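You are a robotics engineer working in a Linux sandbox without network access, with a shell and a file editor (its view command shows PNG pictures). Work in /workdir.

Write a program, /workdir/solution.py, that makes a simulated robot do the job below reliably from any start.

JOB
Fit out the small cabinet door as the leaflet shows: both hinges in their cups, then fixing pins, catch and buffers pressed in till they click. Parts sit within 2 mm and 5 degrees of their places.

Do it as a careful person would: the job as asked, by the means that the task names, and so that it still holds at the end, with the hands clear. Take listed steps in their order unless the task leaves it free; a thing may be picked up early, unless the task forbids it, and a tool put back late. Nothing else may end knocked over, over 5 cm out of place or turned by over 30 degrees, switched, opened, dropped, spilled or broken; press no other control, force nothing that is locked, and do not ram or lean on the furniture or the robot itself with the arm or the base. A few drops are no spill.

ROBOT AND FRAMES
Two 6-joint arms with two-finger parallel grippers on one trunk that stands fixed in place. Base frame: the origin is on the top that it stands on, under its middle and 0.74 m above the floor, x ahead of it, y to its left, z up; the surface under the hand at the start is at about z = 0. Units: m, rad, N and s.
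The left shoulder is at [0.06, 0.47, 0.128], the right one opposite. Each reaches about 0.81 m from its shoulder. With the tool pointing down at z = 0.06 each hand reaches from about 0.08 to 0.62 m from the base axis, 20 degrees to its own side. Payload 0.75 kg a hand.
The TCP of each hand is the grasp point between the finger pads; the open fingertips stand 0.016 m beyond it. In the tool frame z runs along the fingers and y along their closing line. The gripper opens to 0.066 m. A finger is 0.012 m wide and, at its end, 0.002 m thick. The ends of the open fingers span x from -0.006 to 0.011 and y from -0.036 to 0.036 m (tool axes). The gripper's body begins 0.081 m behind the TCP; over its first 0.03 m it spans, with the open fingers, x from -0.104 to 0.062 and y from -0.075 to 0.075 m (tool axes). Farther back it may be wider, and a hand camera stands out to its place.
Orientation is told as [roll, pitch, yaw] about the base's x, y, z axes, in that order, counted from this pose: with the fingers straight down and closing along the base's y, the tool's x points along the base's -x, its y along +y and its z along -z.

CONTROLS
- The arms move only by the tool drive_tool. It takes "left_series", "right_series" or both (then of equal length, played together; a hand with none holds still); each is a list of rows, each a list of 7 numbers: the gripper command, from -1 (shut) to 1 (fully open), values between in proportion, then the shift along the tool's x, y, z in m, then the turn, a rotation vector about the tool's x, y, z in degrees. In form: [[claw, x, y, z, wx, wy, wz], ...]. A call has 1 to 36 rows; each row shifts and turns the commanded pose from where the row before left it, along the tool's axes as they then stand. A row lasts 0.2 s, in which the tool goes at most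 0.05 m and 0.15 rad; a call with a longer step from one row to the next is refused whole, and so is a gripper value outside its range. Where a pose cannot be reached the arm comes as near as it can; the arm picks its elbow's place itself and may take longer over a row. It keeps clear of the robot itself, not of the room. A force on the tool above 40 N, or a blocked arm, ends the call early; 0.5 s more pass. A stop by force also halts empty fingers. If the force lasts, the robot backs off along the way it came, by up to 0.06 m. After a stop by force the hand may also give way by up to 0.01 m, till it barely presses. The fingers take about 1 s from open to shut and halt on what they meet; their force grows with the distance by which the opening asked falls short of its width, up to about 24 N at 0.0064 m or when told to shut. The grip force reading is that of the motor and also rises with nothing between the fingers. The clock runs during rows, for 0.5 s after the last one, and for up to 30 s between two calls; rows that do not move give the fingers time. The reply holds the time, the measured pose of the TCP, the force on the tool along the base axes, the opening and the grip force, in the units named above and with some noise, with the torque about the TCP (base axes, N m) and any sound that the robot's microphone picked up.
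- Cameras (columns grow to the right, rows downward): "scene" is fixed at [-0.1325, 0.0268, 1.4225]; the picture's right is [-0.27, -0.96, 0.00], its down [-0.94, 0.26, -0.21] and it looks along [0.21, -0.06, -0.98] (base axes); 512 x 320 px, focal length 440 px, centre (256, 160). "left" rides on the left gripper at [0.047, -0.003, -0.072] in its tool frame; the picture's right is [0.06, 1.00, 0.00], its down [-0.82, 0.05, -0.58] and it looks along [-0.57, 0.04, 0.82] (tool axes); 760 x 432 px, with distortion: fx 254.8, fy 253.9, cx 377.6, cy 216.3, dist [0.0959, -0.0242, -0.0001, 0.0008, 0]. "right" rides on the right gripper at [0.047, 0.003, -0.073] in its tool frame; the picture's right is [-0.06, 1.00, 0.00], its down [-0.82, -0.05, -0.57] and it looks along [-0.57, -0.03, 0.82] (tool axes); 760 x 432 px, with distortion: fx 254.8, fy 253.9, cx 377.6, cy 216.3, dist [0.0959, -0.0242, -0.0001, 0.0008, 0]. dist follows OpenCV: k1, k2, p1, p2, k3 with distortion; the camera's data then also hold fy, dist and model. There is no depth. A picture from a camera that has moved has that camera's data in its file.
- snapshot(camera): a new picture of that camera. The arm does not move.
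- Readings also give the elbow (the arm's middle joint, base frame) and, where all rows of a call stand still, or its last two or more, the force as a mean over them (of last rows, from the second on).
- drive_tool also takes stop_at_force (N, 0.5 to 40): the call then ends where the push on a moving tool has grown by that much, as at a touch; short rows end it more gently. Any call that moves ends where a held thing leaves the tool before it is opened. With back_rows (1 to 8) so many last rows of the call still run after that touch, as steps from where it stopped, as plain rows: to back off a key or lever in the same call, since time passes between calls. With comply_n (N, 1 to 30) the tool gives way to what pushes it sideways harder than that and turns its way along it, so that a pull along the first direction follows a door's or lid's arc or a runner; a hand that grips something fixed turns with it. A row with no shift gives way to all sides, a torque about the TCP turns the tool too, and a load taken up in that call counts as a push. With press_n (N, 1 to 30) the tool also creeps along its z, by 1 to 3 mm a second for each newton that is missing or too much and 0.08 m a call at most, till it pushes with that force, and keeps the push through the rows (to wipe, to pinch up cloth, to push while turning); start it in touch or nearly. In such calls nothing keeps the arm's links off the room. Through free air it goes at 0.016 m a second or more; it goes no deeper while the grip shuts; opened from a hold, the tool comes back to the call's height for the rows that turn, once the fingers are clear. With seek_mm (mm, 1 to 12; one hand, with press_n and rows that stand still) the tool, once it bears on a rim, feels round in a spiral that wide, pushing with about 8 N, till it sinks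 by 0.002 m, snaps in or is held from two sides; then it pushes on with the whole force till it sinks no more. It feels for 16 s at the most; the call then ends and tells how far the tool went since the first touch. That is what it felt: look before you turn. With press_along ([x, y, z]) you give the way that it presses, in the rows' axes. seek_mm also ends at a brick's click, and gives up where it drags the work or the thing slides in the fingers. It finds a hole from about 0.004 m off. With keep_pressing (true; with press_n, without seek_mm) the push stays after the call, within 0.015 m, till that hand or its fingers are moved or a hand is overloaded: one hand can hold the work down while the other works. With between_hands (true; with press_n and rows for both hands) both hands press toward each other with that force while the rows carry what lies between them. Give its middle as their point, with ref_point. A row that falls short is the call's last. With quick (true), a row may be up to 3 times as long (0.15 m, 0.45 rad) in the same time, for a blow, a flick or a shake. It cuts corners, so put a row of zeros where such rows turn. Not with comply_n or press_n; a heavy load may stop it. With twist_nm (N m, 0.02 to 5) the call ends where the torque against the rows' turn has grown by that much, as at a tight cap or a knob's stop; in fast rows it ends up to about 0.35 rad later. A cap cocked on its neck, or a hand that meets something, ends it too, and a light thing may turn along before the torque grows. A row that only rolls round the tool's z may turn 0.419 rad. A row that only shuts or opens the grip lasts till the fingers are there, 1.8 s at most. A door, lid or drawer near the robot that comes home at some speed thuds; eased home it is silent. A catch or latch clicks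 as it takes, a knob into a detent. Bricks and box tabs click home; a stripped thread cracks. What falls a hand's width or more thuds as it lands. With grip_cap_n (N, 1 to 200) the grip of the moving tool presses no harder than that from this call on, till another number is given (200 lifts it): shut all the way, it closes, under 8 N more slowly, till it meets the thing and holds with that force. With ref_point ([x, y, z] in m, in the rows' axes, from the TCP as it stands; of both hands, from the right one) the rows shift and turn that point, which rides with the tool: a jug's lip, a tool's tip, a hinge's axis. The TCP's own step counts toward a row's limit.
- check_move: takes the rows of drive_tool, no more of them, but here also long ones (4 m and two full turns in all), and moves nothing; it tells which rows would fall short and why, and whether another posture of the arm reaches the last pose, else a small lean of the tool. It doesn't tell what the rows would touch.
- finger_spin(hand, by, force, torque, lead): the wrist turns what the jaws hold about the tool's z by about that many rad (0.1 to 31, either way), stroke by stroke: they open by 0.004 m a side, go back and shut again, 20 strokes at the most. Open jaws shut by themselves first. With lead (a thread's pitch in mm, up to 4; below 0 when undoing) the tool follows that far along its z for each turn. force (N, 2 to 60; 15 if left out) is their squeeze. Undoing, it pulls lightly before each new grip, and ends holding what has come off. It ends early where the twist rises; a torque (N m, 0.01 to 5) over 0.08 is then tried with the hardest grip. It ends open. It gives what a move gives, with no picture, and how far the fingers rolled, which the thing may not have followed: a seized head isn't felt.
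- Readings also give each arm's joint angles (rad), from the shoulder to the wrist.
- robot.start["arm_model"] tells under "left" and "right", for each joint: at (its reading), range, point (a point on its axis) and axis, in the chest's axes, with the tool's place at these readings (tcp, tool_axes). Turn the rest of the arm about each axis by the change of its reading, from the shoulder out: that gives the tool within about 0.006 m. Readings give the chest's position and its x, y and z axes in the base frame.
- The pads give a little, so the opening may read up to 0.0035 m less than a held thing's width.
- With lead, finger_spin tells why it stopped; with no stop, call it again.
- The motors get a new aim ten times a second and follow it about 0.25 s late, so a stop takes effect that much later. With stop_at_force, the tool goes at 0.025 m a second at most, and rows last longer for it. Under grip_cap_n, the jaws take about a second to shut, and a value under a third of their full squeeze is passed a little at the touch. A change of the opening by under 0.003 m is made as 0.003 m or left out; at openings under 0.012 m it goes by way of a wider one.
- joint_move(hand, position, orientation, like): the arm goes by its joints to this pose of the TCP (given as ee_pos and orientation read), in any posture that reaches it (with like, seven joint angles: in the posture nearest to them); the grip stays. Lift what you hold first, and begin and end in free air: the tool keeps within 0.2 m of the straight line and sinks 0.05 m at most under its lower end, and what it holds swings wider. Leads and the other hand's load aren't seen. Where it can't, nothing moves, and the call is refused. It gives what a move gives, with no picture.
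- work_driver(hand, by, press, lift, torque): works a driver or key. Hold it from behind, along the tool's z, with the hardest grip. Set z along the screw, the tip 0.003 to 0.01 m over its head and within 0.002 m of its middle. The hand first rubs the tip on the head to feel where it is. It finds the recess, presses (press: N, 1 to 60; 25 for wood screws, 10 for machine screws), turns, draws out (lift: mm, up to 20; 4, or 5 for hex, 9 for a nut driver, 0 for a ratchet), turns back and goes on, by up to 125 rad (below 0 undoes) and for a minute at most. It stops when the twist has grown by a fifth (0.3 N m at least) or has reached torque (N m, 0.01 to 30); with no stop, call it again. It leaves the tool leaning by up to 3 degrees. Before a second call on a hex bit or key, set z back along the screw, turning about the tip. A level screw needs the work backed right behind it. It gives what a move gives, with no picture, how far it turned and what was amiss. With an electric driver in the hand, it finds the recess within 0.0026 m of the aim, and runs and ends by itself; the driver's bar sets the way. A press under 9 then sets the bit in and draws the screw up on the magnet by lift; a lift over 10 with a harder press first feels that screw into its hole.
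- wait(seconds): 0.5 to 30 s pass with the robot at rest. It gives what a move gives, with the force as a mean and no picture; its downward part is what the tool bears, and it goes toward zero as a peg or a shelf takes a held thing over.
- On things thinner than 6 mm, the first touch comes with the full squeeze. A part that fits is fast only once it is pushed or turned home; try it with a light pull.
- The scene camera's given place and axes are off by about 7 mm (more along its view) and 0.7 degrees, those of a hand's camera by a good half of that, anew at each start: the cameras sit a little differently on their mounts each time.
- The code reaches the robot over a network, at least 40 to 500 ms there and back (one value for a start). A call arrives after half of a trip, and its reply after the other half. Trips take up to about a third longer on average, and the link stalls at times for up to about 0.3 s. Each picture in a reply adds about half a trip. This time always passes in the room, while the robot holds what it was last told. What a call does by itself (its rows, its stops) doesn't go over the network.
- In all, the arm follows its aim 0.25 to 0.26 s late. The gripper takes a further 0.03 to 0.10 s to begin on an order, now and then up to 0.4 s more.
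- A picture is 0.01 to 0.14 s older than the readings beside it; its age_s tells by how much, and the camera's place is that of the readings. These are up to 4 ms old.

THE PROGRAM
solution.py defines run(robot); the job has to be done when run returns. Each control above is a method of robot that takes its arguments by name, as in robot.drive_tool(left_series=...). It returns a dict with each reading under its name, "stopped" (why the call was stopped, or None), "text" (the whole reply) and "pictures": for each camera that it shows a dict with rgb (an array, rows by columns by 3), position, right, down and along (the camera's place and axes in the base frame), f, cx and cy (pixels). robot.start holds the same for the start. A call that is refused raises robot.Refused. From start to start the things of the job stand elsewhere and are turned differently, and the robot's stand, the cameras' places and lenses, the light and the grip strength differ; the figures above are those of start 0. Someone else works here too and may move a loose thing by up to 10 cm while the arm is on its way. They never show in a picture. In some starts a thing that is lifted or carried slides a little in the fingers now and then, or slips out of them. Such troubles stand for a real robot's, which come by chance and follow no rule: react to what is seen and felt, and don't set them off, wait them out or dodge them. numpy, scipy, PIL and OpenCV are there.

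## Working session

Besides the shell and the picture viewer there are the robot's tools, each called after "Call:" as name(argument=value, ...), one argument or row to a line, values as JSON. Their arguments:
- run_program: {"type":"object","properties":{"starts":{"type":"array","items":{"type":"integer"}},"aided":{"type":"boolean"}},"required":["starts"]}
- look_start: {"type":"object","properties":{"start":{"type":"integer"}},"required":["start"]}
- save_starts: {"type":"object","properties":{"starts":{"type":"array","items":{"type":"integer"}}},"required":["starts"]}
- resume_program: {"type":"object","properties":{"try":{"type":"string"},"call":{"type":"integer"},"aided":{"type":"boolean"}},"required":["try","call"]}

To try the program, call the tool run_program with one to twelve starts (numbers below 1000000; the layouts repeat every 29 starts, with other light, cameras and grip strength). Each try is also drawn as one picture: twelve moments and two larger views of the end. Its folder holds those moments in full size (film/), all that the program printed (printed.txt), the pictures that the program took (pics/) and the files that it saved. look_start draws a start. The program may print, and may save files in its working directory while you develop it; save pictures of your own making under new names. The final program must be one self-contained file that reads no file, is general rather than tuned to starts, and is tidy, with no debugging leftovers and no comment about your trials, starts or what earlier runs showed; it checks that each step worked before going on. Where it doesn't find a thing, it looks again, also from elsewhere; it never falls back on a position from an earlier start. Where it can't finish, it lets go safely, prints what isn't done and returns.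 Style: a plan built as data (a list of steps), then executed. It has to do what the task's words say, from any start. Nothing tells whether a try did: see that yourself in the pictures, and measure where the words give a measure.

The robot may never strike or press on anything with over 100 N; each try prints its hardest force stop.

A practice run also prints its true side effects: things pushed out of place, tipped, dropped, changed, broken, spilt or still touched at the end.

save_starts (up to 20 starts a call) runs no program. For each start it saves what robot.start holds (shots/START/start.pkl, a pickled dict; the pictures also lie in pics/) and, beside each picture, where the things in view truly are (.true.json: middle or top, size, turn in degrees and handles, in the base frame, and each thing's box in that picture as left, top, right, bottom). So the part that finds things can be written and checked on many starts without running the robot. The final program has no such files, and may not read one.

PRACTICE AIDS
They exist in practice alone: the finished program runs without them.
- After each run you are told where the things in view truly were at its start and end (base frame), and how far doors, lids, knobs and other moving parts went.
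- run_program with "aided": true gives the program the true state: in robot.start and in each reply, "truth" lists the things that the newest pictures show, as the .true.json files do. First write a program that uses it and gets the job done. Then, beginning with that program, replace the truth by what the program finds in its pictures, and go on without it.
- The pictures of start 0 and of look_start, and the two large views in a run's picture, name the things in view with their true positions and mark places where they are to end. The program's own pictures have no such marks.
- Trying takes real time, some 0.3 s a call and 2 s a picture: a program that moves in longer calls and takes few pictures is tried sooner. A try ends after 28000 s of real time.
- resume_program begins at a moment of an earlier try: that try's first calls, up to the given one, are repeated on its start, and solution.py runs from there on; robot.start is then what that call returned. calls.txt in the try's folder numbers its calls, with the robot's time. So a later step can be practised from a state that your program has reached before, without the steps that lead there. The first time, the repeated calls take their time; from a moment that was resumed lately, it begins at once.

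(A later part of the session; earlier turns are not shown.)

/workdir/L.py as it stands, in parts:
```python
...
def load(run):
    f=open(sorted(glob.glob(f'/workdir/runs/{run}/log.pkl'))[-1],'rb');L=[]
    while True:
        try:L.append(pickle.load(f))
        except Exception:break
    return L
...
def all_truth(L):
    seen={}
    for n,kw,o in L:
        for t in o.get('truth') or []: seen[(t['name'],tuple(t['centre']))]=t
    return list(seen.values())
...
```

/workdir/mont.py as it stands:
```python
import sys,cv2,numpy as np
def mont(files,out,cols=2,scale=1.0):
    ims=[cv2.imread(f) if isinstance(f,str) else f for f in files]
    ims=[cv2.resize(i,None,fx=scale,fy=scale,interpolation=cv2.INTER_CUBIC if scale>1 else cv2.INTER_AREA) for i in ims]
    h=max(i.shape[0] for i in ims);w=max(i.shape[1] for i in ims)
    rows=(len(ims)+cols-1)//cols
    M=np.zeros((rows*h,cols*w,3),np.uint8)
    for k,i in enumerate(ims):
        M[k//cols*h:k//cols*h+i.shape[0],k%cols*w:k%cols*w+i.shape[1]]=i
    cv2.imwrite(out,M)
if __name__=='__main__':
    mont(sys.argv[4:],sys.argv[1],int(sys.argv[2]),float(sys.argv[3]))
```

```bash
cd /workdir && cat src/80_eyes.py src/90_work.py
```

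```text
# ---------------------------------------------------------------- moving and looking

# Poses from which the left hand sights the door to calibrate itself; the right one mirrors them.
# Each is a place, then azimuth, lean, side lean and roll in degrees.
CALIBRATION_POSES = [((0.25, 0.17, 0.22), 50, 0, 0, 0), ((0.27, 0.08, 0.13), 62, -12, 0, 0),
                     ((0.25, 0.04, 0.12), 60, 30, 0, 0), ((0.30, 0.05, 0.13), 60, 0, 0, -70),
                     ((0.24, 0.04, 0.13), 60, 10, -25, 40), ((0.30, 0.05, 0.13), 55, 10, 25, 0),
                     ((0.27, -0.02, 0.15), 60, 35, 0, 150), ((0.27, 0.02, 0.11), 60, 15, 0, -120)]
# Places that each hand looks at to survey its half of the table: distance from its shoulder, degrees inward.
SURVEY_PLACES = [(0.28, 5), (0.17, 15), (0.17, 80), (0.28, 45), (0.28, 85), (0.40, 82), (0.52, 76),
                 (0.40, 45), (0.50, 32), (0.52, 8), (0.40, 8)]
DOOR_WHITE = block(np.linspace(-70, 50, 7), np.linspace(-100, 100, 9), [0])


class Eyes:
    """Takes the hands around the bench and keeps track of what their cameras show."""

    def __init__(self, robot):
        self.arms = [Arm(robot, side) for side in ("left", "right")]
        self.bench = self.planner = None
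        self.surveys = 0

    def park(self, arm):
        goal = frame([0.30, arm.outward * 0.40, 0.23], tool_axes(-arm.outward * 10 * DEG))
        if np.linalg.norm(twist_between(goal, arm.pose)) < 0.1:
            return
        if self.bench is None:
            arm.follow(arm.joint_line(arm.q, arm.joints_at(goal)))
        elif not self.move(arm, goal):
            raise Trouble(f"the {arm.side} arm finds no way back")

    def move(self, arm, tool, opening=None, then=None):
        """Go to a pose, from which another can be reached; False, with nothing moved, where there is no way."""
        opening = arm.opening if opening is None else opening
        goals = [arm.joints_for(pose) for pose in (tool, tool if then is None else then)]
        if min(map(arm.slack, goals)) < -0.02:
            return False
        path = self.planner.route(arm, goals[0], arm.width if arm.held else min(opening, arm.width), arm.held)
        if path is None or not arm.allows(path + goals[1:]):
            return False
        arm.drift, arm.opening = np.eye(4), min(opening, arm.opening)
        if not arm.follow(path):
            raise Trouble(f"the {arm.side} arm was stopped on its way")
        if np.linalg.norm((tool - arm.pose)[:3, 3]) > 0.005:
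            arm.slide(tool)
        if opening > arm.opening:
            arm.open_to(opening)
        return True

    def travel(self, arm, tool, opening=None, then=None):
        """Move one arm, with the other out of its way."""
        self.park(self.arms[arm is self.arms[0]])
        return self.move(arm, tool, opening, then)

    def calibrate(self):
        """Find the door, and from views of it how each arm and its camera differ from their readings."""
        for arm in self.arms:
            self.park(arm)
        door = None
        for arm in self.arms:
            whites = []
            for place, azimuth, lean, side, roll in CALIBRATION_POSES:
                axes = tool_axes(-arm.outward * azimuth * DEG, lean * DEG, arm.outward * side * DEG)
                tool = frame(np.array(place) * [1, arm.outward, 1], axes @ rot(UP * arm.outward * roll * DEG))
                if arm.sightings:
                    tool = shifted(tool, (door[:3, 3] - X * 0.3) * [0.6, 0.5, 0])
                while arm.slack(arm.joints_for(tool)) < 0.02:
                    tool = shifted(tool, 0.01 * unit(arm.shoulder - tool[:3, 3]) * [1, 1, 0])
                arm.follow(arm.joint_line(arm.q, arm.joints_at(tool)))
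                view = arm.snapshot()
                if not arm.sightings:
                    seen, share = rough_door(view)
                    if share < 0.4:
                        continue
                    door = seen if door is None else door
                    view.pose = door @ inverse(seen) @ view.pose
                doubt = (8 * MM, 2.5 * DEG) if len(arm.sightings) < 3 else (4 * MM, 1.5 * DEG)
                view.pose, information, count = sight_door(view, door, *doubt)
                if count > 50:
                    arm.learn(view, information)
                    pixels = view.project(carry(door, DOOR_WHITE))
                    whites += list(sample(view.rgb, pixels[sample(view.free, pixels, 0) == 1]))
            self.park(arm)
            if len(arm.sightings) < 5:
                raise Trouble(f"the {arm.side} hand's camera cannot make out the door")
            arm.white = np.median([rgb / rgb.mean() for rgb in whites if 100 < rgb.min() and rgb.max() < 250], axis=0)
        self.bench = Bench(self.anchor(door), self.arms)
        self.planner = Planner(self.bench, self.arms)

    def anchor(self, door):
        """Shift the door, and all that was measured on it, till the shoulders stand where they should."""
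        told = np.array([arm.shoulder for arm in self.arms])
        found = told + [arm.calibration[:3] for arm in self.arms]
        turn = rot(UP * wrap(bearing(told[0] - told[1]) - bearing(found[0] - found[1])))
        change = frame((told.mean(axis=0) - turn @ found.mean(axis=0)) * [1, 1, 0], turn)
        for arm in self.arms:
            arm.sightings = [(q, change @ seen, root) for q, seen, root in arm.sightings]
            arm.calibrate()
        return change @ door

    def look(self, arm):
        """A picture; where it shows the door, that tells more exactly where the hand is."""
        view = arm.snapshot()
        parts = self.bench.fitted + self.bench.loose
        if arm.held:
            parts.append(Part(arm.held.kind, arm.true_pose(view.q) @ arm.held.pose))
        hidden = [view.around(carry(part.pose, solid)) for part in parts for solid in part.kind.solids]
        pose, _, count = sight_door(view, self.bench.door, 1.2 * MM, 0.25 * DEG, hidden)
        arm.drift = np.eye(4)
        if count >= 20 and self.bench.from_rim(arm.pose[:3, 3]) < 0.03:
            arm.drift, view.pose = pose @ inverse(view.pose), pose
        return view

    def look_at(self, place, distance, wish, arms=None):
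        for _, arm, tool in self.planner.viewpoints(place, distance, arms or self.arms, wish)[:12]:
            if self.travel(arm, tool, OPENING):
                return self.look(arm)
        return None

    def parts_in(self, view, near, reach):
        """The loose parts that a view shows within some reach of a place."""
        def wanted(place):
            return (np.linalg.norm(place - near) < reach and unit(place - view.pose[:3, 3])[2] < -0.55
                    and self.bench.could_lie(place))

        fitted = [carry(part.pose, solid) for part in self.bench.fitted for solid in part.kind.solids]
        view.free = view.free * (1 - view.filled([view.around(body) for body in self.bench.bodies() + fitted], 2))
        return find_parts(view, self.bench.door, wanted)

    def survey(self):
        """Look over the whole table, each time from other places, and list the loose parts anew."""
        farther, around = [(0, 0), (0.05, 18), (-0.04, -10)][self.surveys % 3]
        self.surveys += 1
        views = []
        for arm, (radius, angle) in itertools.product(self.arms, SURVEY_PLACES):
            outward = heading(-arm.outward * min(angle + around, 95) * DEG)
            place = arm.shoulder * [1, 1, 0] + (radius + farther) * outward
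            view = self.look_at(place, 0.26, lambda _, axes, ray: ramp(-axes[:, 0] @ outward, 0.3, 1) * ray[2] ** 4, [arm])
            if view:
                self.bench.add(view)
                views.append((view, place))
        self.bench.map_out()
        found = [part for view, place in views for part in self.parts_in(view, place, 0.3)]
        self.bench.loose = distinct(best_first(found))

    def close_view(self, place, distance, unlike=None, arms=None):
        """A look at a place from above or, given another view, from well beside that one."""
        def wish(arm, axes, ray):
            handy = 1 - 0.2 * np.linalg.norm(arm.pose[:3, 3] - place) - 0.02 * np.linalg.norm(axes - arm.pose[:3, :3])
            if unlike is None:
                return handy * ray[2] ** 4
            apart = np.arccos(np.clip(ray @ unit(place - unlike.pose[:3, 3]), -1, 1))
            return handy * ramp(apart, 10 * DEG, 35 * DEG) * ray[2] ** 2

        for farther in (0, 0.04, 0.09):
            view = self.look_at(place, distance + farther, wish, arms)
            if view:
                return view
        raise Trouble("no camera gets near enough")

    def inspect(self, part):
        """Look closely for a loose part where it was last seen, and around there; gives it as it lies now."""
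        bench, kind = self.bench, part.kind
        for distance in (0.125, 0.22, 0.125):
            view = self.close_view(part.place, distance + 1.2 * kind.radius)
            found = self.parts_in(view, part.place, 0.16)
            bench.loose = distinct(found + [other for other in bench.loose if other is not part])
            seen = min((other for other in found if other.kind is kind), default=None,
                       key=lambda other: np.linalg.norm(other.place - part.place))
            if seen and distance < 0.2 and np.linalg.norm(seen.place - part.place) < 0.03:
                return self.measure(seen, view)
            if seen is None and distance > 0.2:
                break
            part = seen or part
        raise Trouble(f"the {kind.name} is not where it was seen")

    def measure(self, part, view):
        """Fix a loose part's pose; off the door it may lean on something, which takes a second view."""
        kind, views = part.kind, [view]
        level = self.bench.level(part.place)
        if not level or part.match < 0.6:
            views.append(self.close_view(part.place, 0.125 + 1.2 * kind.radius, unlike=view))
            seen = fit_part(views, kind, part.pose, leeway(3, 4, 15, 8), 7)
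            part.pose, part.match = kind.righted(seen.pose), seen.match
        flat = levelled(part, level)
        if flat is not None:
            seen = fit_part(views, kind, flat, leeway(2, 0.1, 0.3, 6), 3)
            part.pose, part.match = seen.pose, seen.match
        if part.match < 0.35:
            self.bench.loose.remove(part)
            raise Trouble(f"what looked like a {kind.name} is none")
        return part


# ---------------------------------------------------------------- the work

@dataclass(eq=False)
class Step:
    name: str
    kind: Kind
    seat: np.ndarray        # in the door's axes
    part: Part = None       # what has been put there


def make_plan():
    """The leaflet's steps, in its order."""
    return ([Step(f"hinge {n}", HINGE, frame(cup)) for n, cup in enumerate(CUPS, 1)]
            + [Step(f"fixing pin {n}", PIN, frame(hole + UP * 0.002)) for n, hole in enumerate(PIN_HOLES, 1)]
            + [Step("catch", CATCH, frame(np.mean(CATCH_HOLES, axis=0)))]
            + [Step(f"buffer {n}", BUFFER, frame(hole)) for n, hole in enumerate(BUFFER_HOLES, 1)])


class Fitter(Eyes):
    """Carries out the steps."""

    def __init__(self, robot):
        super().__init__(robot)
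        self.snags = []         # places at which a part could not be taken

    def snags_at(self, part):
        return sum(np.linalg.norm(place - part.place) < 0.015 for place in self.snags)

    def find(self, kind):
        """A loose part of this kind: one that is on the door already, else the clearest."""
        if not any(part.kind is kind for part in self.bench.loose):
            self.survey()
        parts = [part for part in self.bench.loose if part.kind is kind]
        if not parts:
            raise Trouble(f"no loose {kind.name} is to be seen")
        return self.inspect(max(parts, key=lambda part: part.match + (self.bench.level(part.place) > 0)
                                - 0.4 * self.snags_at(part)))

    def lower(self, arm, goal, pace=0.004):
        """Go down to a pose with care; gives how far over it the hand has ended."""
        arm.slide(goal, pace, stop_at_force=22)
        self.check_grip(arm)
        return arm.pose[2, 3] - goal[2, 3]

    def rise(self, arm, height=0.03):
        goal = shifted(arm.pose, UP * height)
        arm.slide(goal, 0.008)
        if goal[2, 3] - arm.pose[2, 3] > 0.006:
            arm.slide(goal)
        self.check_grip(arm)

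    def check_grip(self, arm):
        """Where the held part has gone from the fingers, it is to be looked for under them."""
        if arm.held and arm.width < 0.004:
            kind, place, arm.held = arm.held.kind, arm.pose[:3, 3] * [1, 1, 0], None
            self.bench.loose.append(Part(kind, kind.lying(place + UP * self.bench.level(place), 0), 1.0))
            raise Trouble(f"the {kind.name} slipped out of the fingers")

    def pick(self, part, holds):
        """Take a part in the first of the holds that the arm gets to."""
        skipped = 3 * self.snags_at(part) % max(len(holds), 1)
        self.snags.append(part.place)
        for hold in (holds[skipped:] + holds[:skipped])[:20]:
            if self.travel(hold.arm, shifted(hold.tool(part), UP * HOVER), hold.opening, hold.tool(part)):
                break
        else:
            raise Trouble(f"no hand gets at the {part.kind.name}")
        arm = hold.arm
        doubt = leeway(1, 0.7, 1, 3) if self.bench.level(part.place) else leeway(2.5, 1, 2, 5)
        seen = fit_part([self.look(arm)], part.kind, part.pose, doubt, 8)
        if seen.match < 0.35:
            raise Trouble(f"the {part.kind.name} has moved")
        part.pose = seen.pose
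        tool = hold.tool(part)
        arm.settle(shifted(tool, UP * (HOVER - 0.006)), within=1.2 * MM, tries=2)
        blocked = self.lower(arm, shifted(tool, UP * 0.004)) > 0.004
        if not blocked:
            arm.settle(shifted(tool, UP * 0.003), within=0.8 * MM, tries=3)
            blocked = self.lower(arm, tool) > 0.0015 and self.lower(arm, tool) > 0.0025
        if blocked:
            raise Trouble(f"something keeps the fingers from the {part.kind.name}")
        arm.open_to(0)
        if not -0.004 < arm.width - hold.grip.width * MM < 0.002:
            raise Trouble(f"the fingers did not close on the {part.kind.name} as they should")
        arm.held = hold.held(part)
        arm.held.pose = shifted(arm.held.pose, (inverse(arm.pose) @ tool)[:3, 3] * [1, 0, 1])
        self.bench.loose.remove(part)
        self.rise(arm)
        self.snags.pop()
        return arm

    def look_in_hand(self, arm):
        """See where the hand is over the door, and how the part sits in its fingers."""
        view, held = self.look(arm), arm.held
        tool = view.pose @ inverse(view.mount)
        doubt = np.kron(np.eye(2), tool[:3, :3]) @ np.diag([2 * MM, 0.8 * MM, 2 * MM, 1 * DEG, 3 * DEG, 1 * DEG])
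        seen = fit_part([view], held.kind, tool @ held.pose, doubt, 8)
        if seen.match > 0.25:
            held.pose = inverse(tool) @ seen.pose
        return seen.match

    def let_go(self, arm):
        """Open a little and rise; gives the part as it was left."""
        part = Part(arm.held.kind, arm.pose @ arm.held.pose, 1.0)
        arm.held = None
        arm.open_to(arm.width + 0.001 + 2 * RELEASE_GAP)
        self.rise(arm)
        return part

    def lay_down(self, arm, spots):
        """Lay the held part on the door, in the best of the spots that the arm gets to."""
        for _, spot in self.planner.placings(arm, arm.held, arm.width, spots)[:12]:
            tool = spot @ inverse(arm.held.pose)
            if self.travel(arm, shifted(tool, UP * HOVER), then=tool):
                break
        else:
            raise Trouble(f"the {arm.held.kind.name} cannot be laid on the door")
        self.look_in_hand(arm)
        tool = shifted(tool, UP * (DOOR_TOP - Part(arm.held.kind, tool @ arm.held.pose).bottom))
        self.lower(arm, shifted(tool, UP * 0.0005))
        part = self.let_go(arm)
        self.bench.loose.append(part)
        return part

    def stage(self, part, fitting_holds):
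        """Move a part onto the door, turned so that a hand can take it to fit it."""
        spots = self.planner.spots(part, fitting_holds)
        options = [(0, None)]
        for score, hold in self.planner.fetchings(part)[:30]:
            if score > max(option[0] for option in options) or len(options) < 5:
                ways = self.planner.placings(hold.arm, hold.held(part), hold.grip.width * MM, spots, [part])
                options.append((score * min(ways[0][0], 1) ** 0.5 if ways else 0, hold))
        return self.lay_down(self.pick(part, [hold for _, hold in ranked(options)]), spots)

    def insert(self, arm, seat):
        """Set the held part into its hole as far as it goes freely, and let go."""
        kind = arm.held.kind

        def tool(height):
            return shifted(goal, UP * height) @ inverse(arm.held.pose)

        for _, goal in self.planner.seatings(arm, arm.held, seat, arm.width)[:8]:
            if self.travel(arm, tool(kind.depth + 0.012), then=tool(0)):
                break
        else:
            raise Trouble(f"the {kind.name} cannot be brought to its place")
        for attempt in range(5):
            aim = 0.0012 * heading(attempt * 2.1) * (attempt > 1)
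            for height in (0.004, 0.003):
                self.look_in_hand(arm)
                arm.settle(shifted(tool(kind.depth + height), aim), carry(arm.held.pose, -UP * kind.depth))
            if self.lower(arm, shifted(tool(kind.depth - 0.006), aim), 0.002) < 0.003:
                break
            arm.slide(tool(kind.depth + 0.006), 0.004)
        else:
            raise Trouble(f"the {kind.name} does not find its hole")
        self.lower(arm, shifted(tool(stop_height(tool(0), goal)), aim), 0.002)
        return Part(kind, goal, self.let_go(arm).match)

    def press(self, part):
        """Push a part home with the shut fingertips."""
        top = carry(part.pose, UP * part.kind.top)
        for _, arm, tool in self.planner.pressings(top)[:12]:
            if self.travel(arm, shifted(tool, UP * 0.03), 0.0, tool):
                break
        else:
            raise Trouble(f"no hand gets over the {part.kind.name}")
        self.look(arm)
        arm.slide(shifted(tool, UP * 0.014))
        self.look(arm)
        arm.settle(shifted(tool, UP * 0.012), (0.003, 0, 0.016))
        self.lower(arm, shifted(tool, UP * 0.003), 0.002)
        arm.hold_still(10, press_n=25, press_along=[float(v) for v in -arm.pose[2, :3]])
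        left = arm.pose[2, 3] - tool[2, 3]
        self.rise(arm)
        return left

    def fit(self, step):
        seat = self.bench.door @ step.seat
        part = self.find(step.kind)
        holds = self.planner.fitting_holds(part, seat)
        for _ in range(3):
            ways = self.planner.pickings(part, [hold for _, hold in holds]) if self.bench.level(part.place) else []
            ways = ranked((ease * dict(map(reversed, holds))[hold], hold) for ease, hold in ways if ease > 0.2)
            if ways:
                break
            part = self.inspect(self.stage(part, holds))
        else:
            raise Trouble(f"the {step.kind.name} does not come to lie right")
        step.part = self.insert(self.pick(part, [hold for _, hold in ways]), seat)
        self.bench.fitted.append(step.part)
        if step.kind is not HINGE:
            self.press(step.part)

    def recover(self):
        """Get each hand empty and up from the table."""
        for arm in self.arms:
            try:
                if not arm.held and arm.opening == 0 and arm.width > 0.004:
                    arm.open_to(arm.width + 2 * RELEASE_GAP)
                self.check_grip(arm)
            except Trouble:
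                pass
            if arm.pose[2, 3] < 0.07:
                self.rise(arm)
            if arm.held:
                self.lay_down(arm, self.planner.spots(arm.held, []))


def run(robot):
    fitter, plan = Fitter(robot), make_plan()
    fitter.calibrate()
    fitter.survey()
    for step in plan:
        for attempt in range(4):
            try:
                fitter.fit(step)
                break
            except Trouble as trouble:
                print(f"{step.name}: {trouble}")
                fitter.recover()
                if step.part:
                    break
    for arm in fitter.arms:
        fitter.park(arm)
```

```bash
cd /workdir && cat dev/trace.py dev/log.py && cat truth.py fits.py show.py L.py; ls runs
```

```text
def _install():
    import functools, time, traceback
    G = globals(); ctx = dict(robot=None, depth=0, fitter=None, stack=[])
    out = open('trace.txt', 'w')
    def now():
        f = ctx['fitter']
        return max(a.reply['t'] for a in f.arms) if f and hasattr(f, 'arms') else 0
    def say(*a):
        print(f"{ctx['robot'].n:4d} {now():6.0f} " + ' ' * ctx['depth'], *a, file=out); out.flush()
    def mm(v): return '[' + ' '.join(f'{x * 1000:.1f}' for x in v) + ']'
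    def show(x):
        if isinstance(x, Part): return f"{x.kind.name}@{mm(x.place)} m{x.match:.2f} yaw{bearing(x.pose[:3, 1]) / DEG - 90:.0f} zx{np.round(x.pose[2, :3], 2).tolist()}"
        if isinstance(x, Hold): return f"hold({x.arm.side} {x.grip.centre} w{x.grip.width} f{x.flip} l{x.lean / DEG:.0f} g{x.gap * 1000:.1f})"
        if isinstance(x, Arm): return f"{x.side}{mm(x.pose[:3, 3])} w{x.width * 1000:.1f} F{x.force.round(1).tolist()}"
        if isinstance(x, (Step, Kind)): return x.name
        if isinstance(x, (list, tuple)): return f"<{len(x)}:{show(x[0]) if len(x) else ''}{' ' + show(x[1]) if isinstance(x, tuple) and len(x) > 1 else ''}>"
        if isinstance(x, np.ndarray): return mm(x[:3, 3]) + f" az{bearing(-x[:3, 0]) / DEG:.0f} t{np.arccos(min(1, abs(x[2, 2]))) / DEG:.0f}" if x.shape == (4, 4) else mm(x) if x.shape == (3,) else 'arr'
        if isinstance(x, float): return f'{x:.4f}'
        return '' if x is None or callable(x) or isinstance(x, View) else str(x)
    def traced(cls, name, brief=False):
        f = getattr(cls, name)
        @functools.wraps(f)
        def g(self, *a, **k):
            head = f"{name}({', '.join(map(show, a))})"
            if not brief: say(head)
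            ctx['depth'] += 1; ctx['stack'].append(name); t0 = time.time()
            try: r = f(self, *a, **k)
            except Trouble as e:
                ctx['depth'] -= 1; ctx['stack'].pop(); say('!!', head if brief else name, e); raise
            ctx['depth'] -= 1; ctx['stack'].pop()
            extra = show(a[0]) if a and isinstance(a[0], Arm) and cls is not Planner else show(self) if cls is Arm else f'{time.time() - t0:.1f}s' if cls is Planner else ''
            if brief or r is not None: say(head if brief else name, '->', show(r), extra)
            return r
        setattr(cls, name, g)
    for n in 'calibrate survey inspect measure pick lay_down stage insert press fit recover push check'.split():
        if hasattr(Fitter, n): traced(Fitter, n)
    for n in 'lower look_in_hand let_go'.split(): traced(Fitter, n, True)
    for n in 'fetchings fitting_holds spots pressings'.split(): traced(Planner, n, True)
    traced(Arm, 'settle', True)
    init = Eyes.__init__
    def new_init(self, robot): ctx['fitter'] = self; init(self, robot)
    Eyes.__init__ = new_init
    look = Eyes.look
    def new_look(self, arm):
        v = look(self, arm); ctx['view'] = ctx['robot'].n; v.n = ctx['robot'].n
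        ctx['robot'].note('view', side=arm.side, tag='/'.join(ctx['stack'][-2:]), pose=v.pose, q=v.q, mount=v.mount, width=v.width, white=arm.white, drift=arm.drift,
                          door=self.bench.door, held=arm.held and (arm.held.kind.name, arm.held.pose), fitted=[(p.kind.name, p.pose) for p in self.bench.fitted])
        if 'survey' not in ctx['stack']: say('look', show(arm), 'drift', mm(twist_between(arm.true_pose(arm.q), arm.pose)[:3]))
        return v
    Eyes.look = new_look
    move = Eyes.move
    def new_move(self, arm, tool, *a, **k):
        n = ctx['robot'].n; t0 = time.time(); ok = move(self, arm, tool, *a, **k)
        if not ok: say('no way', arm.side, show(tool), 'refused' if ctx['robot'].n > n else 'route', f'{time.time() - t0:.1f}s')
        elif ctx['stack'][-1:] not in (['survey'],): say('moved', arm.side, show(tool))
        return ok
    Eyes.move = new_move
    fit = G['fit_part']
    def new_fit(views, kind, pose, *a, **k):
        r = fit(views, kind, pose, *a, **k)
        if not ctx.get('finding'):
            ctx['robot'].note('fit', views=[v.n for v in views], kind=kind.name, before=pose, after=r.pose, match=r.match, tag='/'.join(ctx['stack'][-2:]))
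            d = twist_between(pose, r.pose); say('fit', show(r), 'moved', mm(r.place - carry(pose, kind.middle)), np.round(d[3:] / DEG, 1).tolist())
        return r
    G['fit_part'] = new_fit
    find = G['find_parts']
    def new_find(view, *a, **k):
        ctx['finding'] = True; r = find(view, *a, **k); ctx['finding'] = False
        ctx['robot'].note('found', view=view.n, parts=[(p.kind.name, p.pose, p.match) for p in r])
        if 'survey' not in ctx['stack']: say('found', '; '.join(map(show, r)))
        return r
    G['find_parts'] = new_find
    survey = Fitter.survey
    def new_survey(self):
        survey(self); b = self.bench
        for p in b.loose: say('  loose', show(p))
        ctx['robot'].note('bench', door=b.door, leaflet=b.leaflet, racks=b.from_racks.astype(np.float16), walls=b.from_walls.astype(np.float16),
                          loose=[(p.kind.name, p.pose, p.match) for p in b.loose], cal=[a.calibration for a in self.arms], white=[a.white for a in self.arms])
    Fitter.survey = new_survey
    drive = Arm.drive
    def new_drive(self, rows, **o):
        ok = drive(self, rows, **o)
        odd = [l for l in self.reply['text'].split('\n') if not l.startswith(('t:', 'left_', 'right_', 'chest', 'left joints', 'right joints', 'stops so far'))]
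        if not ok or odd or 'press_n' in o: say('drive', len(rows), o.get('press_n', ''), ok, show(self), odd)
        return ok
    Arm.drive = new_drive
    plain = G['run']
    def run(robot):
        ctx['robot'] = Tap(robot)
        try: G.get('experiment', plain)(ctx['robot'])
        except Exception: say(traceback.format_exc()); raise
    G['run'] = run; G['say'] = say; G['show'] = show
_install()


class Tap:
    """Development only: logs every call."""
    def __init__(s, robot):
        import pickle
        s.r = robot; s.start = robot.start; s.Refused = robot.Refused; s.f = open('log.pkl', 'wb'); s.n = 0
        s.truth = robot.start.get('truth'); s.put('start', {}, robot.start)
    def put(s, name, kw, out):
        import pickle
        o = dict(out)
        o['pictures'] = {c: {a: (cv2.imencode('.png', b)[1] if a == 'rgb' else b) for a, b in p.items()} for c, p in out.get('pictures', {}).items()}
        pickle.dump((name, kw, o), s.f); s.f.flush()
    def note(s, name, **kw):
        import pickle
        pickle.dump(('note:' + name, kw, {'n': s.n}), s.f); s.f.flush()
    def __getattr__(s, name):
        def call(**kw):
            out = getattr(s.r, name)(**kw); s.n += 1; s.put(name, kw, out)
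            if 'truth' in out: s.truth = out['truth']
            return out
        return call
"""truth.py run name [first last]: changes of the true poses (door axes, mm)"""
from L import *
import sys
L=load(sys.argv[1]); name=sys.argv[2]; a,b=(int(sys.argv[3]),int(sys.argv[4])) if len(sys.argv)>3 else (0,9999)
d=[t for t in all_truth(L) if t['name']=='small cabinet door'][0]['centre']; seen=set(); n=-1
for k,kw,o in L:
    if k.startswith('note'): continue
    n+=1
    for t in o.get('truth') or []:
        p=(np.array(t['centre'])-[d[0],d[1],0.018])*1000
        key=(t['name'],tuple(t['centre']),t['tilt'])
        if name in t['name'] and key not in seen and a<=n<=b and (len(sys.argv)>5 or abs(p[0])>60 and abs(p[1])<140 and -5<p[2]<12): print(n,t['name'],p.round(0),'yaw',t['yaw'],'tilt',t['tilt'],t['foot_top_z'],t['size'])
        seen.add(key)
"""fits.py run first last [tag] [kind]: crops of the fits in a range of calls"""
from L import *
import sys
S=lib(); L=load(sys.argv[1]); TV=tviews(L,S); a,b=int(sys.argv[2]),int(sys.argv[3]); tag=sys.argv[4] if len(sys.argv)>4 else ''; kind=sys.argv[5] if len(sys.argv)>5 else ''
ims=[]
for n,kw,o in L:
    if n=='note:fit' and a<=o['n']<=b and tag in kw['tag'] and kind in kw['kind']:
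        for k in kw['views']:
            ims.append(draw(tview(TV,k,S),S.Part(KIND(S,kw['kind']),kw['after']),S,size=240,txt=f"{k} {kw['tag'][-14:]} {kw['match']:.2f}"))
mont(ims[:32],'v/m.png',min(8,len(ims)))
"""show.py run n n n ...: whole pictures"""
from L import *
import sys
S=lib(); L=load(sys.argv[1]); TV=tviews(L,S); ims=[]
for k in map(int,sys.argv[2:]):
    im=(255*(bgr(tview(TV,k,S))/255.)**0.8).astype(np.uint8); cv2.putText(im,str(k),(5,420),0,0.7,(0,255,0)); ims.append(im)
mont(ims,'v/m.png',min(2,len(ims)))
import pickle,glob,cv2,numpy as np,runpy,types,os
np.set_printoptions(precision=2,suppress=True,linewidth=200)
from mont import mont
def lib():
    src=''.join(open(f).read() for f in sorted(glob.glob('/workdir/src/*.py')))
    import sys,linecache
    m=types.ModuleType('_lib'); sys.modules['_lib']=m; linecache.cache['_lib.py']=(len(src),None,src.splitlines(True),'_lib.py')
    exec(compile(src,'_lib.py','exec'),m.__dict__); return m
def load(run):
    f=open(sorted(glob.glob(f'/workdir/runs/{run}/log.pkl'))[-1],'rb');L=[]
    while True:
        try:L.append(pickle.load(f))
        except Exception:break
    return L
def pic(p): return dict(p,rgb=cv2.imdecode(p['rgb'],1))
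def views(L,S):
    out=[]
    for n,kw,o in L:
        if n=='snapshot': last=(o['pictures'][kw['camera']],o.get('truth'))
        if n=='note:view':
            v=S.View(pic(last[0]),kw['pose'],kw['q'],kw['mount'],kw['width']);v.tag=kw['tag'];v.side=kw['side'];v.truth=last[1];v.n=o['n'];v.kw=kw;out.append(v)
    return out
def bgr(v): return np.ascontiguousarray(np.clip(v.rgb,0,255).astype(np.uint8)[:,:,::-1])
RUNS9=[0,2,3,5,6,7,9,10,11,13,15,18]
def door_of(L): return [kw['door'] for n,kw,o in L if n=='note:sight'][0]
def all_truth(L):
    seen={}
    for n,kw,o in L:
        for t in o.get('truth') or []: seen[(t['name'],tuple(t['centre']))]=t
    return list(seen.values())
def to_world(L,S):
    d=[t for t in all_truth(L) if t['name']=='small cabinet door'][0]
    return door_of(L)@S.inverse(S.frame([*d['centre'][:2],0.018]))
def crop(im,c,h,s):
    M=np.array([[s,0,s*(h-c[0])],[0,s,s*(h-c[1])]],float)
    return cv2.warpAffine(im,M,(int(2*h*s),int(2*h*s)),flags=cv2.INTER_CUBIC)
def whiten(L,V,S):
    door=door_of(L); g=np.array([[x,y,0] for x in np.linspace(-.07,.05,7) for y in np.linspace(-.1,.1,9)])
    for side in ('left','right'):
        w=[]
        for v in V:
            if v.side==side and v.tag=='cal':
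                p=v.project(S.carry(door,g)); c=S.sample(v.rgb,p); w+=list(c[(p[:,1]<165)&(c.min(1)>100)&(c.max(1)<250)])
        w=np.array(w); w=np.median(w/w.mean(1,keepdims=True),0)
        for v in V:
            if v.side==side: v.rgb=(v.rgb/w).astype(np.float32)
    return V
def data(r,S):
    out,door,T=pickle.load(open(f'/workdir/v/d{r}.pkl','rb')); V=[]
    for o in out:
        v=S.View(dict(rgb=cv2.imdecode(o['png'],1)/0.9,f=o['f'][0],fy=o['f'][1],cx=o['c'][0],cy=o['c'][1],dist=o['d']),o['pose'],None,o['mount'],o['width']); v.tag,v.side,v.truth=o['tag'],o['side'],o['truth']; V.append(v)
    return V,door,T
def kind_of(t,S): return {'pin-on hinge':S.HINGE,'fixing pin':S.PIN,'door buffer':S.BUFFER,'press-in catch':S.CATCH}.get(t['name'])
def draw(v,part,S,h=None,size=220,txt='',gamma=0.7):
    c=v.project(part.place); h=h or 1.25*part.kind.radius*255/max(0.03,(part.place-v.pose[:3,3])@v.pose[:3,2])+6; s=size/2/h
    im=crop((255*(bgr(v)/255.)**gamma).astype(np.uint8),c,h,s)
    for p in (v.project(S.carry(part.pose,S.outline(v,part.kind,part.pose)[0]))-c+h)*s: cv2.circle(im,(int(p[0]),int(p[1])),1,(0,255,0),-1)
    cv2.putText(im,txt,(2,12),0,0.42,(255,255,0)); return im
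def tviews(L,S):
    """views of a traced run, by call number"""
    out={}
    for n,kw,o in L:
        if n=='snapshot': last=(o['pictures'][kw['camera']],o.get('truth'))
        if n=='note:view': out[o['n']]=(last,kw)
    return out
def tview(TV,n,S):
    (p,truth),kw=TV[n]; v=S.View(pic(p),kw['pose'],kw['q'],kw['mount'],kw['width'],kw['white']); v.kw=kw; v.truth=truth; v.n=n; return v
def KIND(S,name): return {k.name:k for k in S.KINDS}[name]
002_start1
003_start1
004_start1
005_start1
005_start12
006_start12
007_start0
007_start9
008_start9
009_start0
009_start10
009_start11
009_start13
009_start15
009_start18
009_start2
009_start3
009_start5
009_start6
009_start7
009_start9
010_start10
010_start18
011_start10
011_start9
012_start0
012_start10
012_start13
```

```bash
cd /workdir && ls runs/012_start10 && grep -n "press(" runs/012_start10/trace.txt | head -20; awk '$1>=340 && $1<=378' runs/012_start10/trace.txt | cut -c1-200; ls start0 start0/pics; ls shots | head -30
```

```text
calls.txt
film
film.png
log.pkl
pics
printed.txt
solution.py
trace.txt
294: 365    498   press(pin@[399.2 94.1 18.7] m1.00 yaw-270 zx[0.0, 0.0, 1.0])
370: 441    597   press(pin@[399.6 42.1 18.7] m1.00 yaw-135 zx[0.0, 0.0, 1.0])
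454: 522    699   press(pin@[401.1 -137.9 18.7] m1.00 yaw-90 zx[0.0, 0.0, 1.0])
529: 596    789   press(pin@[400.7 -85.9 18.7] m1.00 yaw-210 zx[0.0, 0.0, 1.0])
671: 678    901   press(catch@[247.0 -23.1 19.2] m1.00 yaw0 zx[0.0, 0.0, 1.0])
812: 763   1001   press(buffer@[239.9 106.8 18.8] m1.00 yaw15 zx[0.0, 0.0, 1.0])
961: 847   1108   press(buffer@[242.1 -153.2 18.8] m1.00 yaw60 zx[0.0, 0.0, 1.0])
 342    468    moved left [319.3 -9.8 57.7] az-103 t52
 343    468    look left[320.7 -9.7 56.6] w25.1 F[-1.2, 2.5, 1.5] drift [0.6 0.2 -0.5]
 343    468    fit pin@[317.2 -20.8 24.2] m1.00 yaw-103 zx[1.0, -0.0, 0.01] moved [0.4 -0.2 0.2] [0.4, -0.1, -0.5]
 344    469    settle([319.7 -10.0 51.9] az-103 t52) -> 0.0004 left[319.7 -10.3 51.5] w25.1 F[-3.7, 3.5, 0.6]
 345    471    lower(left[319.7 -10.3 51.5] w25.1 F[-3.7, 3.5, 0.6], [319.7 -10.0 39.9] az-103 t52) -> 0.0007 left[319.0 -11.0 40.6] w25.1 F[-2.1, 0.6, 1.2]
 346    472    settle([319.7 -10.0 38.9] az-103 t52) -> 0.0004 left[319.9 -10.1 38.5] w25.1 F[-1.3, 2.5, 0.1]
 347    473    lower(left[319.9 -10.1 38.5] w25.1 F[-1.3, 2.5, 0.1], [319.7 -10.0 35.9] az-103 t52) -> 0.0009 left[320.4 -11.2 36.8] w25.1 F[0.7, -1.0, 0.3]
 349    475   pick -> left[321.0 -10.4 66.7] w10.9 F[0.1, 0.2, -2.6] 
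 349    475   insert(left[321.0 -10.4 66.7] w10.9 F[0.1, 0.2, -2.6], [399.2 94.1 20.0] az-180 t0)
 351    483    moved left [399.1 106.0 53.6] az90 t38
 352    483     look left[398.6 104.4 51.5] w10.9 F[4.0, -2.0, -1.7] drift [-0.1 0.5 -1.7]
 352    483     fit pin@[398.2 91.5 41.9] m0.35 yaw-270 zx[0.02, 0.01, 1.0] moved [-0.0 -1.0 0.7] [0.9, 0.2, 0.0]
 352    483    look_in_hand(left[398.7 104.0 53.2] w10.9 F[4.0, -2.0, -1.7]) -> 0.3535 left[398.6 104.4 51.5] w10.9 F[4.0, -2.0, -1.7]
 354    485    settle([399.1 107.1 44.7] az90 t39, [-2.8 0.1 24.3]) -> 0.0007 left[399.1 106.7 44.5] w10.9 F[1.1, -1.0, 0.8]
 355    485     look left[398.7 106.5 45.2] w10.9 F[1.1, -1.0, 0.8] drift [-0.5 0.2 -1.0]
 355    485     fit pin@[398.5 93.4 36.1] m0.38 yaw90 zx[0.02, 0.0, 1.0] moved [0.1 0.1 0.3] [0.6, -0.1, -0.0]
 355    485    look_in_hand(left[399.1 106.7 44.5] w10.9 F[1.1, -1.0, 0.8]) -> 0.3756 left[398.7 106.5 45.2] w10.9 F[1.1, -1.0, 0.8]
 361    492    settle([399.0 107.1 43.3] az90 t39, [-2.8 -0.0 23.9]) -> 0.0008 left[398.9 106.2 44.0] w10.9 F[2.5, -2.6, -1.0]
 362    494    lower(left[398.9 106.2 44.0] w10.9 F[2.5, -2.6, -1.0], [399.0 107.1 34.3] az90 t39, 0.0020) -> 0.0016 left[398.2 108.2 35.9] w10.9 F[1.1, 0.1, 4.7]
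 363    495    lower(left[398.2 108.2 35.9] w10.9 F[1.1, 0.1, 4.7], [399.0 107.1 35.2] az90 t39, 0.0020) -> 0.0004 left[398.3 108.2 35.6] w10.9 F[-4.9, 3.5, 4.6]
 365    498    let_go(left[398.3 108.2 35.6] w10.9 F[-4.9, 3.5, 4.6]) -> pin@[398.4 95.3 26.6] m1.00 yaw-270 zx[0.0, -0.0, 1.0] left[397.4 109.4 63.7] w19.8 F[0.1, 0.2, -1.8]
 365    498   insert -> pin@[399.2 94.1 18.7] m1.00 yaw-270 zx[0.0, 0.0, 1.0] left[397.4 109.4 63.7] w19.8 F[0.1, 0.2, -1.8]
 365    498   press(pin@[399.2 94.1 18.7] m1.00 yaw-270 zx[0.0, 0.0, 1.0])
 365    498    pressings([399.2 94.1 30.0]) -> <161:<3:1.0000 left[397.4 109.4 63.7] w19.8 F[0.1, 0.2, -1.8]>> 0.3s
 367    502    moved left [402.2 94.1 76.0] az-0 t0
 368    502    look left[402.4 93.3 73.8] w0.0 F[-3.7, 3.7, -0.5] drift [0.1 -0.5 -0.1]
 370    503    look left[403.5 94.0 62.7] w0.0 F[0.4, -0.6, 1.4] drift [0.2 -0.2 0.0]
 375    509    settle([402.2 94.1 58.0] az-0 t0, <3:0.0030 0>) -> 0.0004 left[402.2 94.2 58.5] w0.0 F[-1.3, 1.0, -1.1]
 376    511    lower(left[402.2 94.2 58.5] w0.0 F[-1.3, 1.0, -1.1], [402.2 94.1 49.0] az-0 t0, 0.0020) -> 0.0033 left[401.9 92.7 52.3] w0.0 F[-0.7, -0.8, 7.2]
 377    514    drive 10 25 True left[402.1 89.5 49.9] w0.0 F[-5.4, 4.3, 24.9] []
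start0:
pics

start0/pics:
000_left.json
000_left.png
000_right.json
000_right.png
000_scene.json
000_scene.png
0
1
10
11
12
13
14
15
16
17
18
19
2
3
4
5
6
7
8
9
```

View /workdir/start0/pics/000_scene.png

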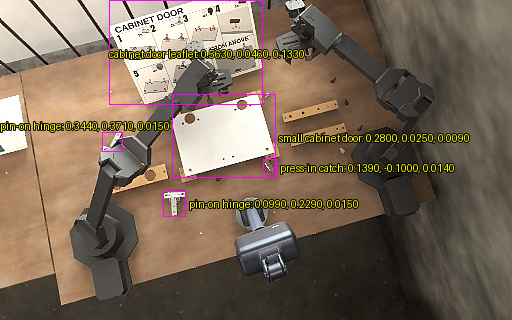

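```bash
cd /workdir && python3 truth.py 012_start10 fixing 340 620; python3 truth.py 012_start10 hinge 100 620 | tail -20; grep -n "drive 10" runs/012_start*/trace.txt | cut -c1-200; python3 - <<'E'
from L import *
L=load('012_start10')
print(L[0][2].keys())
for t in all_truth(L):
    if t['name'] in('fixing pin',): print(t); break
print([t for t in all_truth(L) if 'door' in t['name'] and 'small' in t['name']][0])
E
```

```text
362 fixing pin [ 71. 117.  10.] yaw 76.0 tilt 2 [0.016, 0.04] [0.012, 0.012, 0.023]
376 fixing pin [ 71. 116.   7.] yaw 75.0 tilt 3 [0.013, 0.037] [0.012, 0.012, 0.023]
377 fixing pin [ 71. 114.   5.] yaw 75.0 tilt 12 [0.01, 0.036] [0.012, 0.012, 0.023]
378 fixing pin [ 71. 116.   6.] yaw 77.0 tilt 3 [0.012, 0.036] [0.012, 0.012, 0.023]
435 fixing pin [ 71. 116.   6.] yaw 77.0 tilt 2 [0.012, 0.036] [0.012, 0.012, 0.023]
438 fixing pin [71. 64.  8.] yaw -147.0 tilt 1 [0.014, 0.037] [0.012, 0.012, 0.023]
438 fixing pin [ 72. 116.   6.] yaw 77.0 tilt 2 [0.012, 0.036] [0.012, 0.012, 0.023]
439 fixing pin [71. 64.  7.] yaw -146.0 tilt 1 [0.014, 0.037] [0.012, 0.012, 0.023]
455 fixing pin [72. 63.  7.] yaw -147.0 tilt 4 [0.013, 0.037] [0.012, 0.012, 0.023]
456 fixing pin [73. 61.  6.] yaw -146.0 tilt 21 [0.011, 0.038] [0.012, 0.012, 0.023]
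457 fixing pin [72. 63.  7.] yaw -146.0 tilt 9 [0.013, 0.038] [0.012, 0.012, 0.023]
483 fixing pin [ 71. 115.   6.] yaw 77.0 tilt 2 [0.012, 0.035] [0.012, 0.012, 0.023]
507 fixing pin [72. 63.  7.] yaw -146.0 tilt 8 [0.013, 0.038] [0.012, 0.012, 0.023]
508 fixing pin [  72. -116.   10.] yaw -103.0 tilt 0 [0.017, 0.04] [0.012, 0.012, 0.023]
519 fixing pin [ 71. 116.   6.] yaw 77.0 tilt 1 [0.012, 0.035] [0.012, 0.012, 0.023]
519 fixing pin [  71. -116.    9.] yaw -103.0 tilt 1 [0.015, 0.038] [0.012, 0.012, 0.023]
520 fixing pin [  71. -116.    8.] yaw -103.0 tilt 0 [0.014, 0.037] [0.012, 0.012, 0.023]
521 fixing pin [  71. -116.    7.] yaw -103.0 tilt 1 [0.014, 0.037] [0.012, 0.012, 0.023]
532 fixing pin [  71. -116.    7.] yaw -103.0 tilt 3 [0.013, 0.036] [0.012, 0.012, 0.023]
533 fixing pin [  71. -115.    5.] yaw -103.0 tilt 10 [0.01, 0.035] [0.012, 0.012, 0.023]
534 fixing pin [  71. -115.    5.] yaw -104.0 tilt 3 [0.011, 0.035] [0.012, 0.012, 0.023]
576 fixing pin [  71. -116.    5.] yaw -104.0 tilt 3 [0.011, 0.035] [0.012, 0.012, 0.023]
586 fixing pin [  71. -116.    5.] yaw -104.0 tilt 2 [0.011, 0.035] [0.012, 0.012, 0.023]
593 fixing pin [ 71. -64.  11.] yaw 168.0 tilt 1 [0.017, 0.041] [0.012, 0.012, 0.023]
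594 fixing pin [ 71. -64.  10.] yaw 168.0 tilt 1 [0.016, 0.04] [0.012, 0.012, 0.023]
608 fixing pin [ 72. -64.   7.] yaw 168.0 tilt 3 [0.013, 0.037] [0.012, 0.012, 0.023]
609 fixing pin [72. 63.  7.] yaw -146.0 tilt 7 [0.013, 0.038] [0.012, 0.012, 0.023]
609 fixing pin [ 72. -62.   6.] yaw 167.0 tilt 13 [0.011, 0.036] [0.012, 0.012, 0.023]
610 fixing pin [ 71. -63.   6.] yaw 168.0 tilt 6 [0.012, 0.036] [0.012, 0.012, 0.023]
163 pin-on hinge [101.  90.   9.] yaw -90.0 tilt 0 [0.012, 0.043] [0.068, 0.075, 0.03]
164 pin-on hinge [101.  90.   4.] yaw -90.0 tilt 0 [0.007, 0.037] [0.068, 0.075, 0.03]
165 pin-on hinge [101.  90.   3.] yaw -90.0 tilt 4 [0.003, 0.038] [0.068, 0.075, 0.03]
188 pin-on hinge [101.  90.   3.] yaw -90.0 tilt 3 [0.003, 0.038] [0.068, 0.075, 0.03]
309 pin-on hinge [101. -90.   5.] yaw -90.0 tilt 2 [0.007, 0.04] [0.068, 0.075, 0.03]
310 pin-on hinge [101. -90.   3.] yaw -89.0 tilt 3 [0.003, 0.038] [0.068, 0.075, 0.03]
438 pin-on hinge [102.  90.   3.] yaw -90.0 tilt 3 [0.003, 0.038] [0.068, 0.075, 0.03]
456 pin-on hinge [101.  90.   3.] yaw -89.0 tilt 2 [0.004, 0.038] [0.068, 0.075, 0.03]
runs/012_start0/trace.txt:282: 333    505    drive 10 25 True left[354.4 136.4 49.9] w0.0 F[-4.1, 2.6, 25.7] []
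runs/012_start0/trace.txt:359: 398    598    drive 10 25 True left[354.4 84.6 50.3] w0.0 F[-4.7, 4.4, 24.4] []
runs/012_start0/trace.txt:436: 476    707    drive 10 25 True right[354.2 -87.7 52.1] w0.0 F[-5.0, -4.9, 24.9] []
runs/012_start0/trace.txt:513: 549    813    drive 10 25 True right[352.6 -37.2 51.4] w0.0 F[-4.7, -4.7, 28.3] []
runs/012_start0/trace.txt:586: 622    916    drive 10 25 True left[199.0 28.4 45.5] w0.0 F[1.3, 8.8, 23.5] ['heard: snap']
runs/012_start0/trace.txt:689: 703   1026    drive 10 25 True left[196.2 156.9 43.5] w0.0 F[-2.2, 6.8, 23.4] ['heard: snap']
runs/012_start0/trace.txt:774: 795   1145    drive 10 25 True right[195.1 -100.2 44.3] w0.0 F[-4.7, -11.6, 27.2] ['heard: snap']
runs/012_start10/trace.txt:301: 377    514    drive 10 25 True left[402.1 89.5 49.9] w0.0 F[-5.4, 4.3, 24.9] []
runs/012_start10/trace.txt:377: 456    618    drive 10 25 True left[404.9 38.0 51.8] w0.0 F[-4.3, 6.4, 26.0] []
runs/012_start10/trace.txt:461: 533    713    drive 10 25 True right[405.5 -134.2 50.7] w0.0 F[-5.5, -2.3, 25.0] []
runs/012_start10/trace.txt:537: 609    811    drive 10 25 True right[404.4 -81.7 51.6] w0.0 F[-5.3, -2.9, 25.3] []
runs/012_start10/trace.txt:686: 690    915    drive 10 25 True right[249.2 -24.3 48.0] w0.0 F[-4.3, -10.2, 24.6] ['heard: snap', 'stops so far: 1, the hardest at 51 N']
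runs/012_start10/trace.txt:752: 727    954     drive 10  True right[302.8 -76.7 54.5] w66.0 F[2.7, 2.8, -1.6] ['stops so far: 1, the hardest at 51 N']
runs/012_start10/trace.txt:823: 771   1011    drive 10 25 True left[241.5 105.9 44.0] w0.0 F[-4.8, 8.5, 19.5] ['heard: snap', 'stops so far: 1, the hardest at 51 N']
runs/012_start10/trace.txt:976: 859   1125    drive 10 25 True right[245.7 -151.4 44.9] w0.0 F[-3.6, -5.3, 23.3] ['heard: snap', 'stops so far: 1, the hardest at 51 N']
runs/012_start13/trace.txt:220: 291    425    drive 10 25 True left[360.2 134.3 50.5] w0.0 F[-3.6, 0.1, 26.0] []
runs/012_start13/trace.txt:296: 368    535    drive 10 25 True left[358.9 79.5 49.2] w0.0 F[-4.0, 0.4, 27.8] []
runs/012_start13/trace.txt:452: 444    598     drive 10  True right[205.9 -464.4 47.7] w65.6 F[-2.7, 1.0, -0.5] ['stops so far: 1, the hardest at 48 N']
runs/012_start13/trace.txt:619: 534    708    drive 10 25 True left[204.6 21.6 47.0] w0.0 F[-0.8, 9.7, 24.1] ['heard: snap', 'stops so far: 1, the hardest at 48 N']
runs/012_start13/trace.txt:681: 569    768     drive 10  True right[272.3 -32.9 53.9] w65.9 F[1.8, 3.4, -1.2] ['stops so far: 1, the hardest at 48 N']
runs/012_start13/trace.txt:772: 626    844    drive 10 25 False left[197.6 155.7 44.2] w0.3 F[-0.3, 1.4, 2.6] ['heard: snap', 'stops so far: 2, the hardest at 48 N', 'stopped in row 5 (left hand): the
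runs/012_start13/trace.txt:907: 699    942    drive 10 25 True right[196.7 -107.5 44.6] w0.0 F[-3.6, -5.4, 23.6] ['heard: snap', 'stops so far: 2, the hardest at 48 N']
dict_keys(['stopped', 'text', 't', 'left_ee_pos', 'left_orientation', 'left_wrist_force', 'left_ft_torque', 'left_grip_width', 'left_grip_force', 'left_joint angles', 'left_elbow', 'right_ee_pos', 'right_orientation', 'right_wrist_force', 'right_ft_torque', 'right_grip_width', 'right_grip_force', 'right_joint angles', 'right_elbow', 'chest position', 'chest axes', 'truth', 'pictures', 'arm_model'])
{'name': 'fixing pin', 'centre': [0.361, -0.378, 0.006], 'size': [0.012, 0.012, 0.023], 'yaw': -85.0, 'tilt': 90, 'foot_top_z': [0.0, 0.012]}
{'name': 'small cabinet door', 'centre': [0.33, -0.025, 0.009], 'size': [0.3, 0.21, 0.018], 'yaw': -90.0, 'tilt': 0, 'foot_top_z': [0.0, 0.018]}
```

```bash
cd /workdir && python3 show.py 012_start10 368 370 444 446 && ls v | head -50; cat runs/012_start10/calls.txt | sed -n 360,380p
```

```text
a.png
b.png
d0.pkl
d10.pkl
d11.pkl
d13.pkl
d15.pkl
d18.pkl
d2.pkl
d3.pkl
d5.pkl
d6.pkl
d7.pkl
d9.pkl
hinges.png
keep.pkl
m.png
parts.png
rows0.pkl
rows1.pkl
s0_close.png
s0_survey.png
360 491.1 s drive_tool
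361 492.3 s drive_tool
362 494.2 s drive_tool
363 495.0 s drive_tool
364 496.5 s drive_tool
365 497.8 s drive_tool
366 498.3 s check_move
367 502.4 s drive_tool
368 502.5 s snapshot
369 503.3 s drive_tool
370 503.4 s snapshot
371 504.6 s drive_tool
372 505.8 s drive_tool
373 507.0 s drive_tool
374 508.2 s drive_tool
375 509.3 s drive_tool
376 511.1 s drive_tool
377 513.7 s drive_tool
378 515.0 s drive_tool
379 516.0 s drive_tool
380 516.2 s check_move
```

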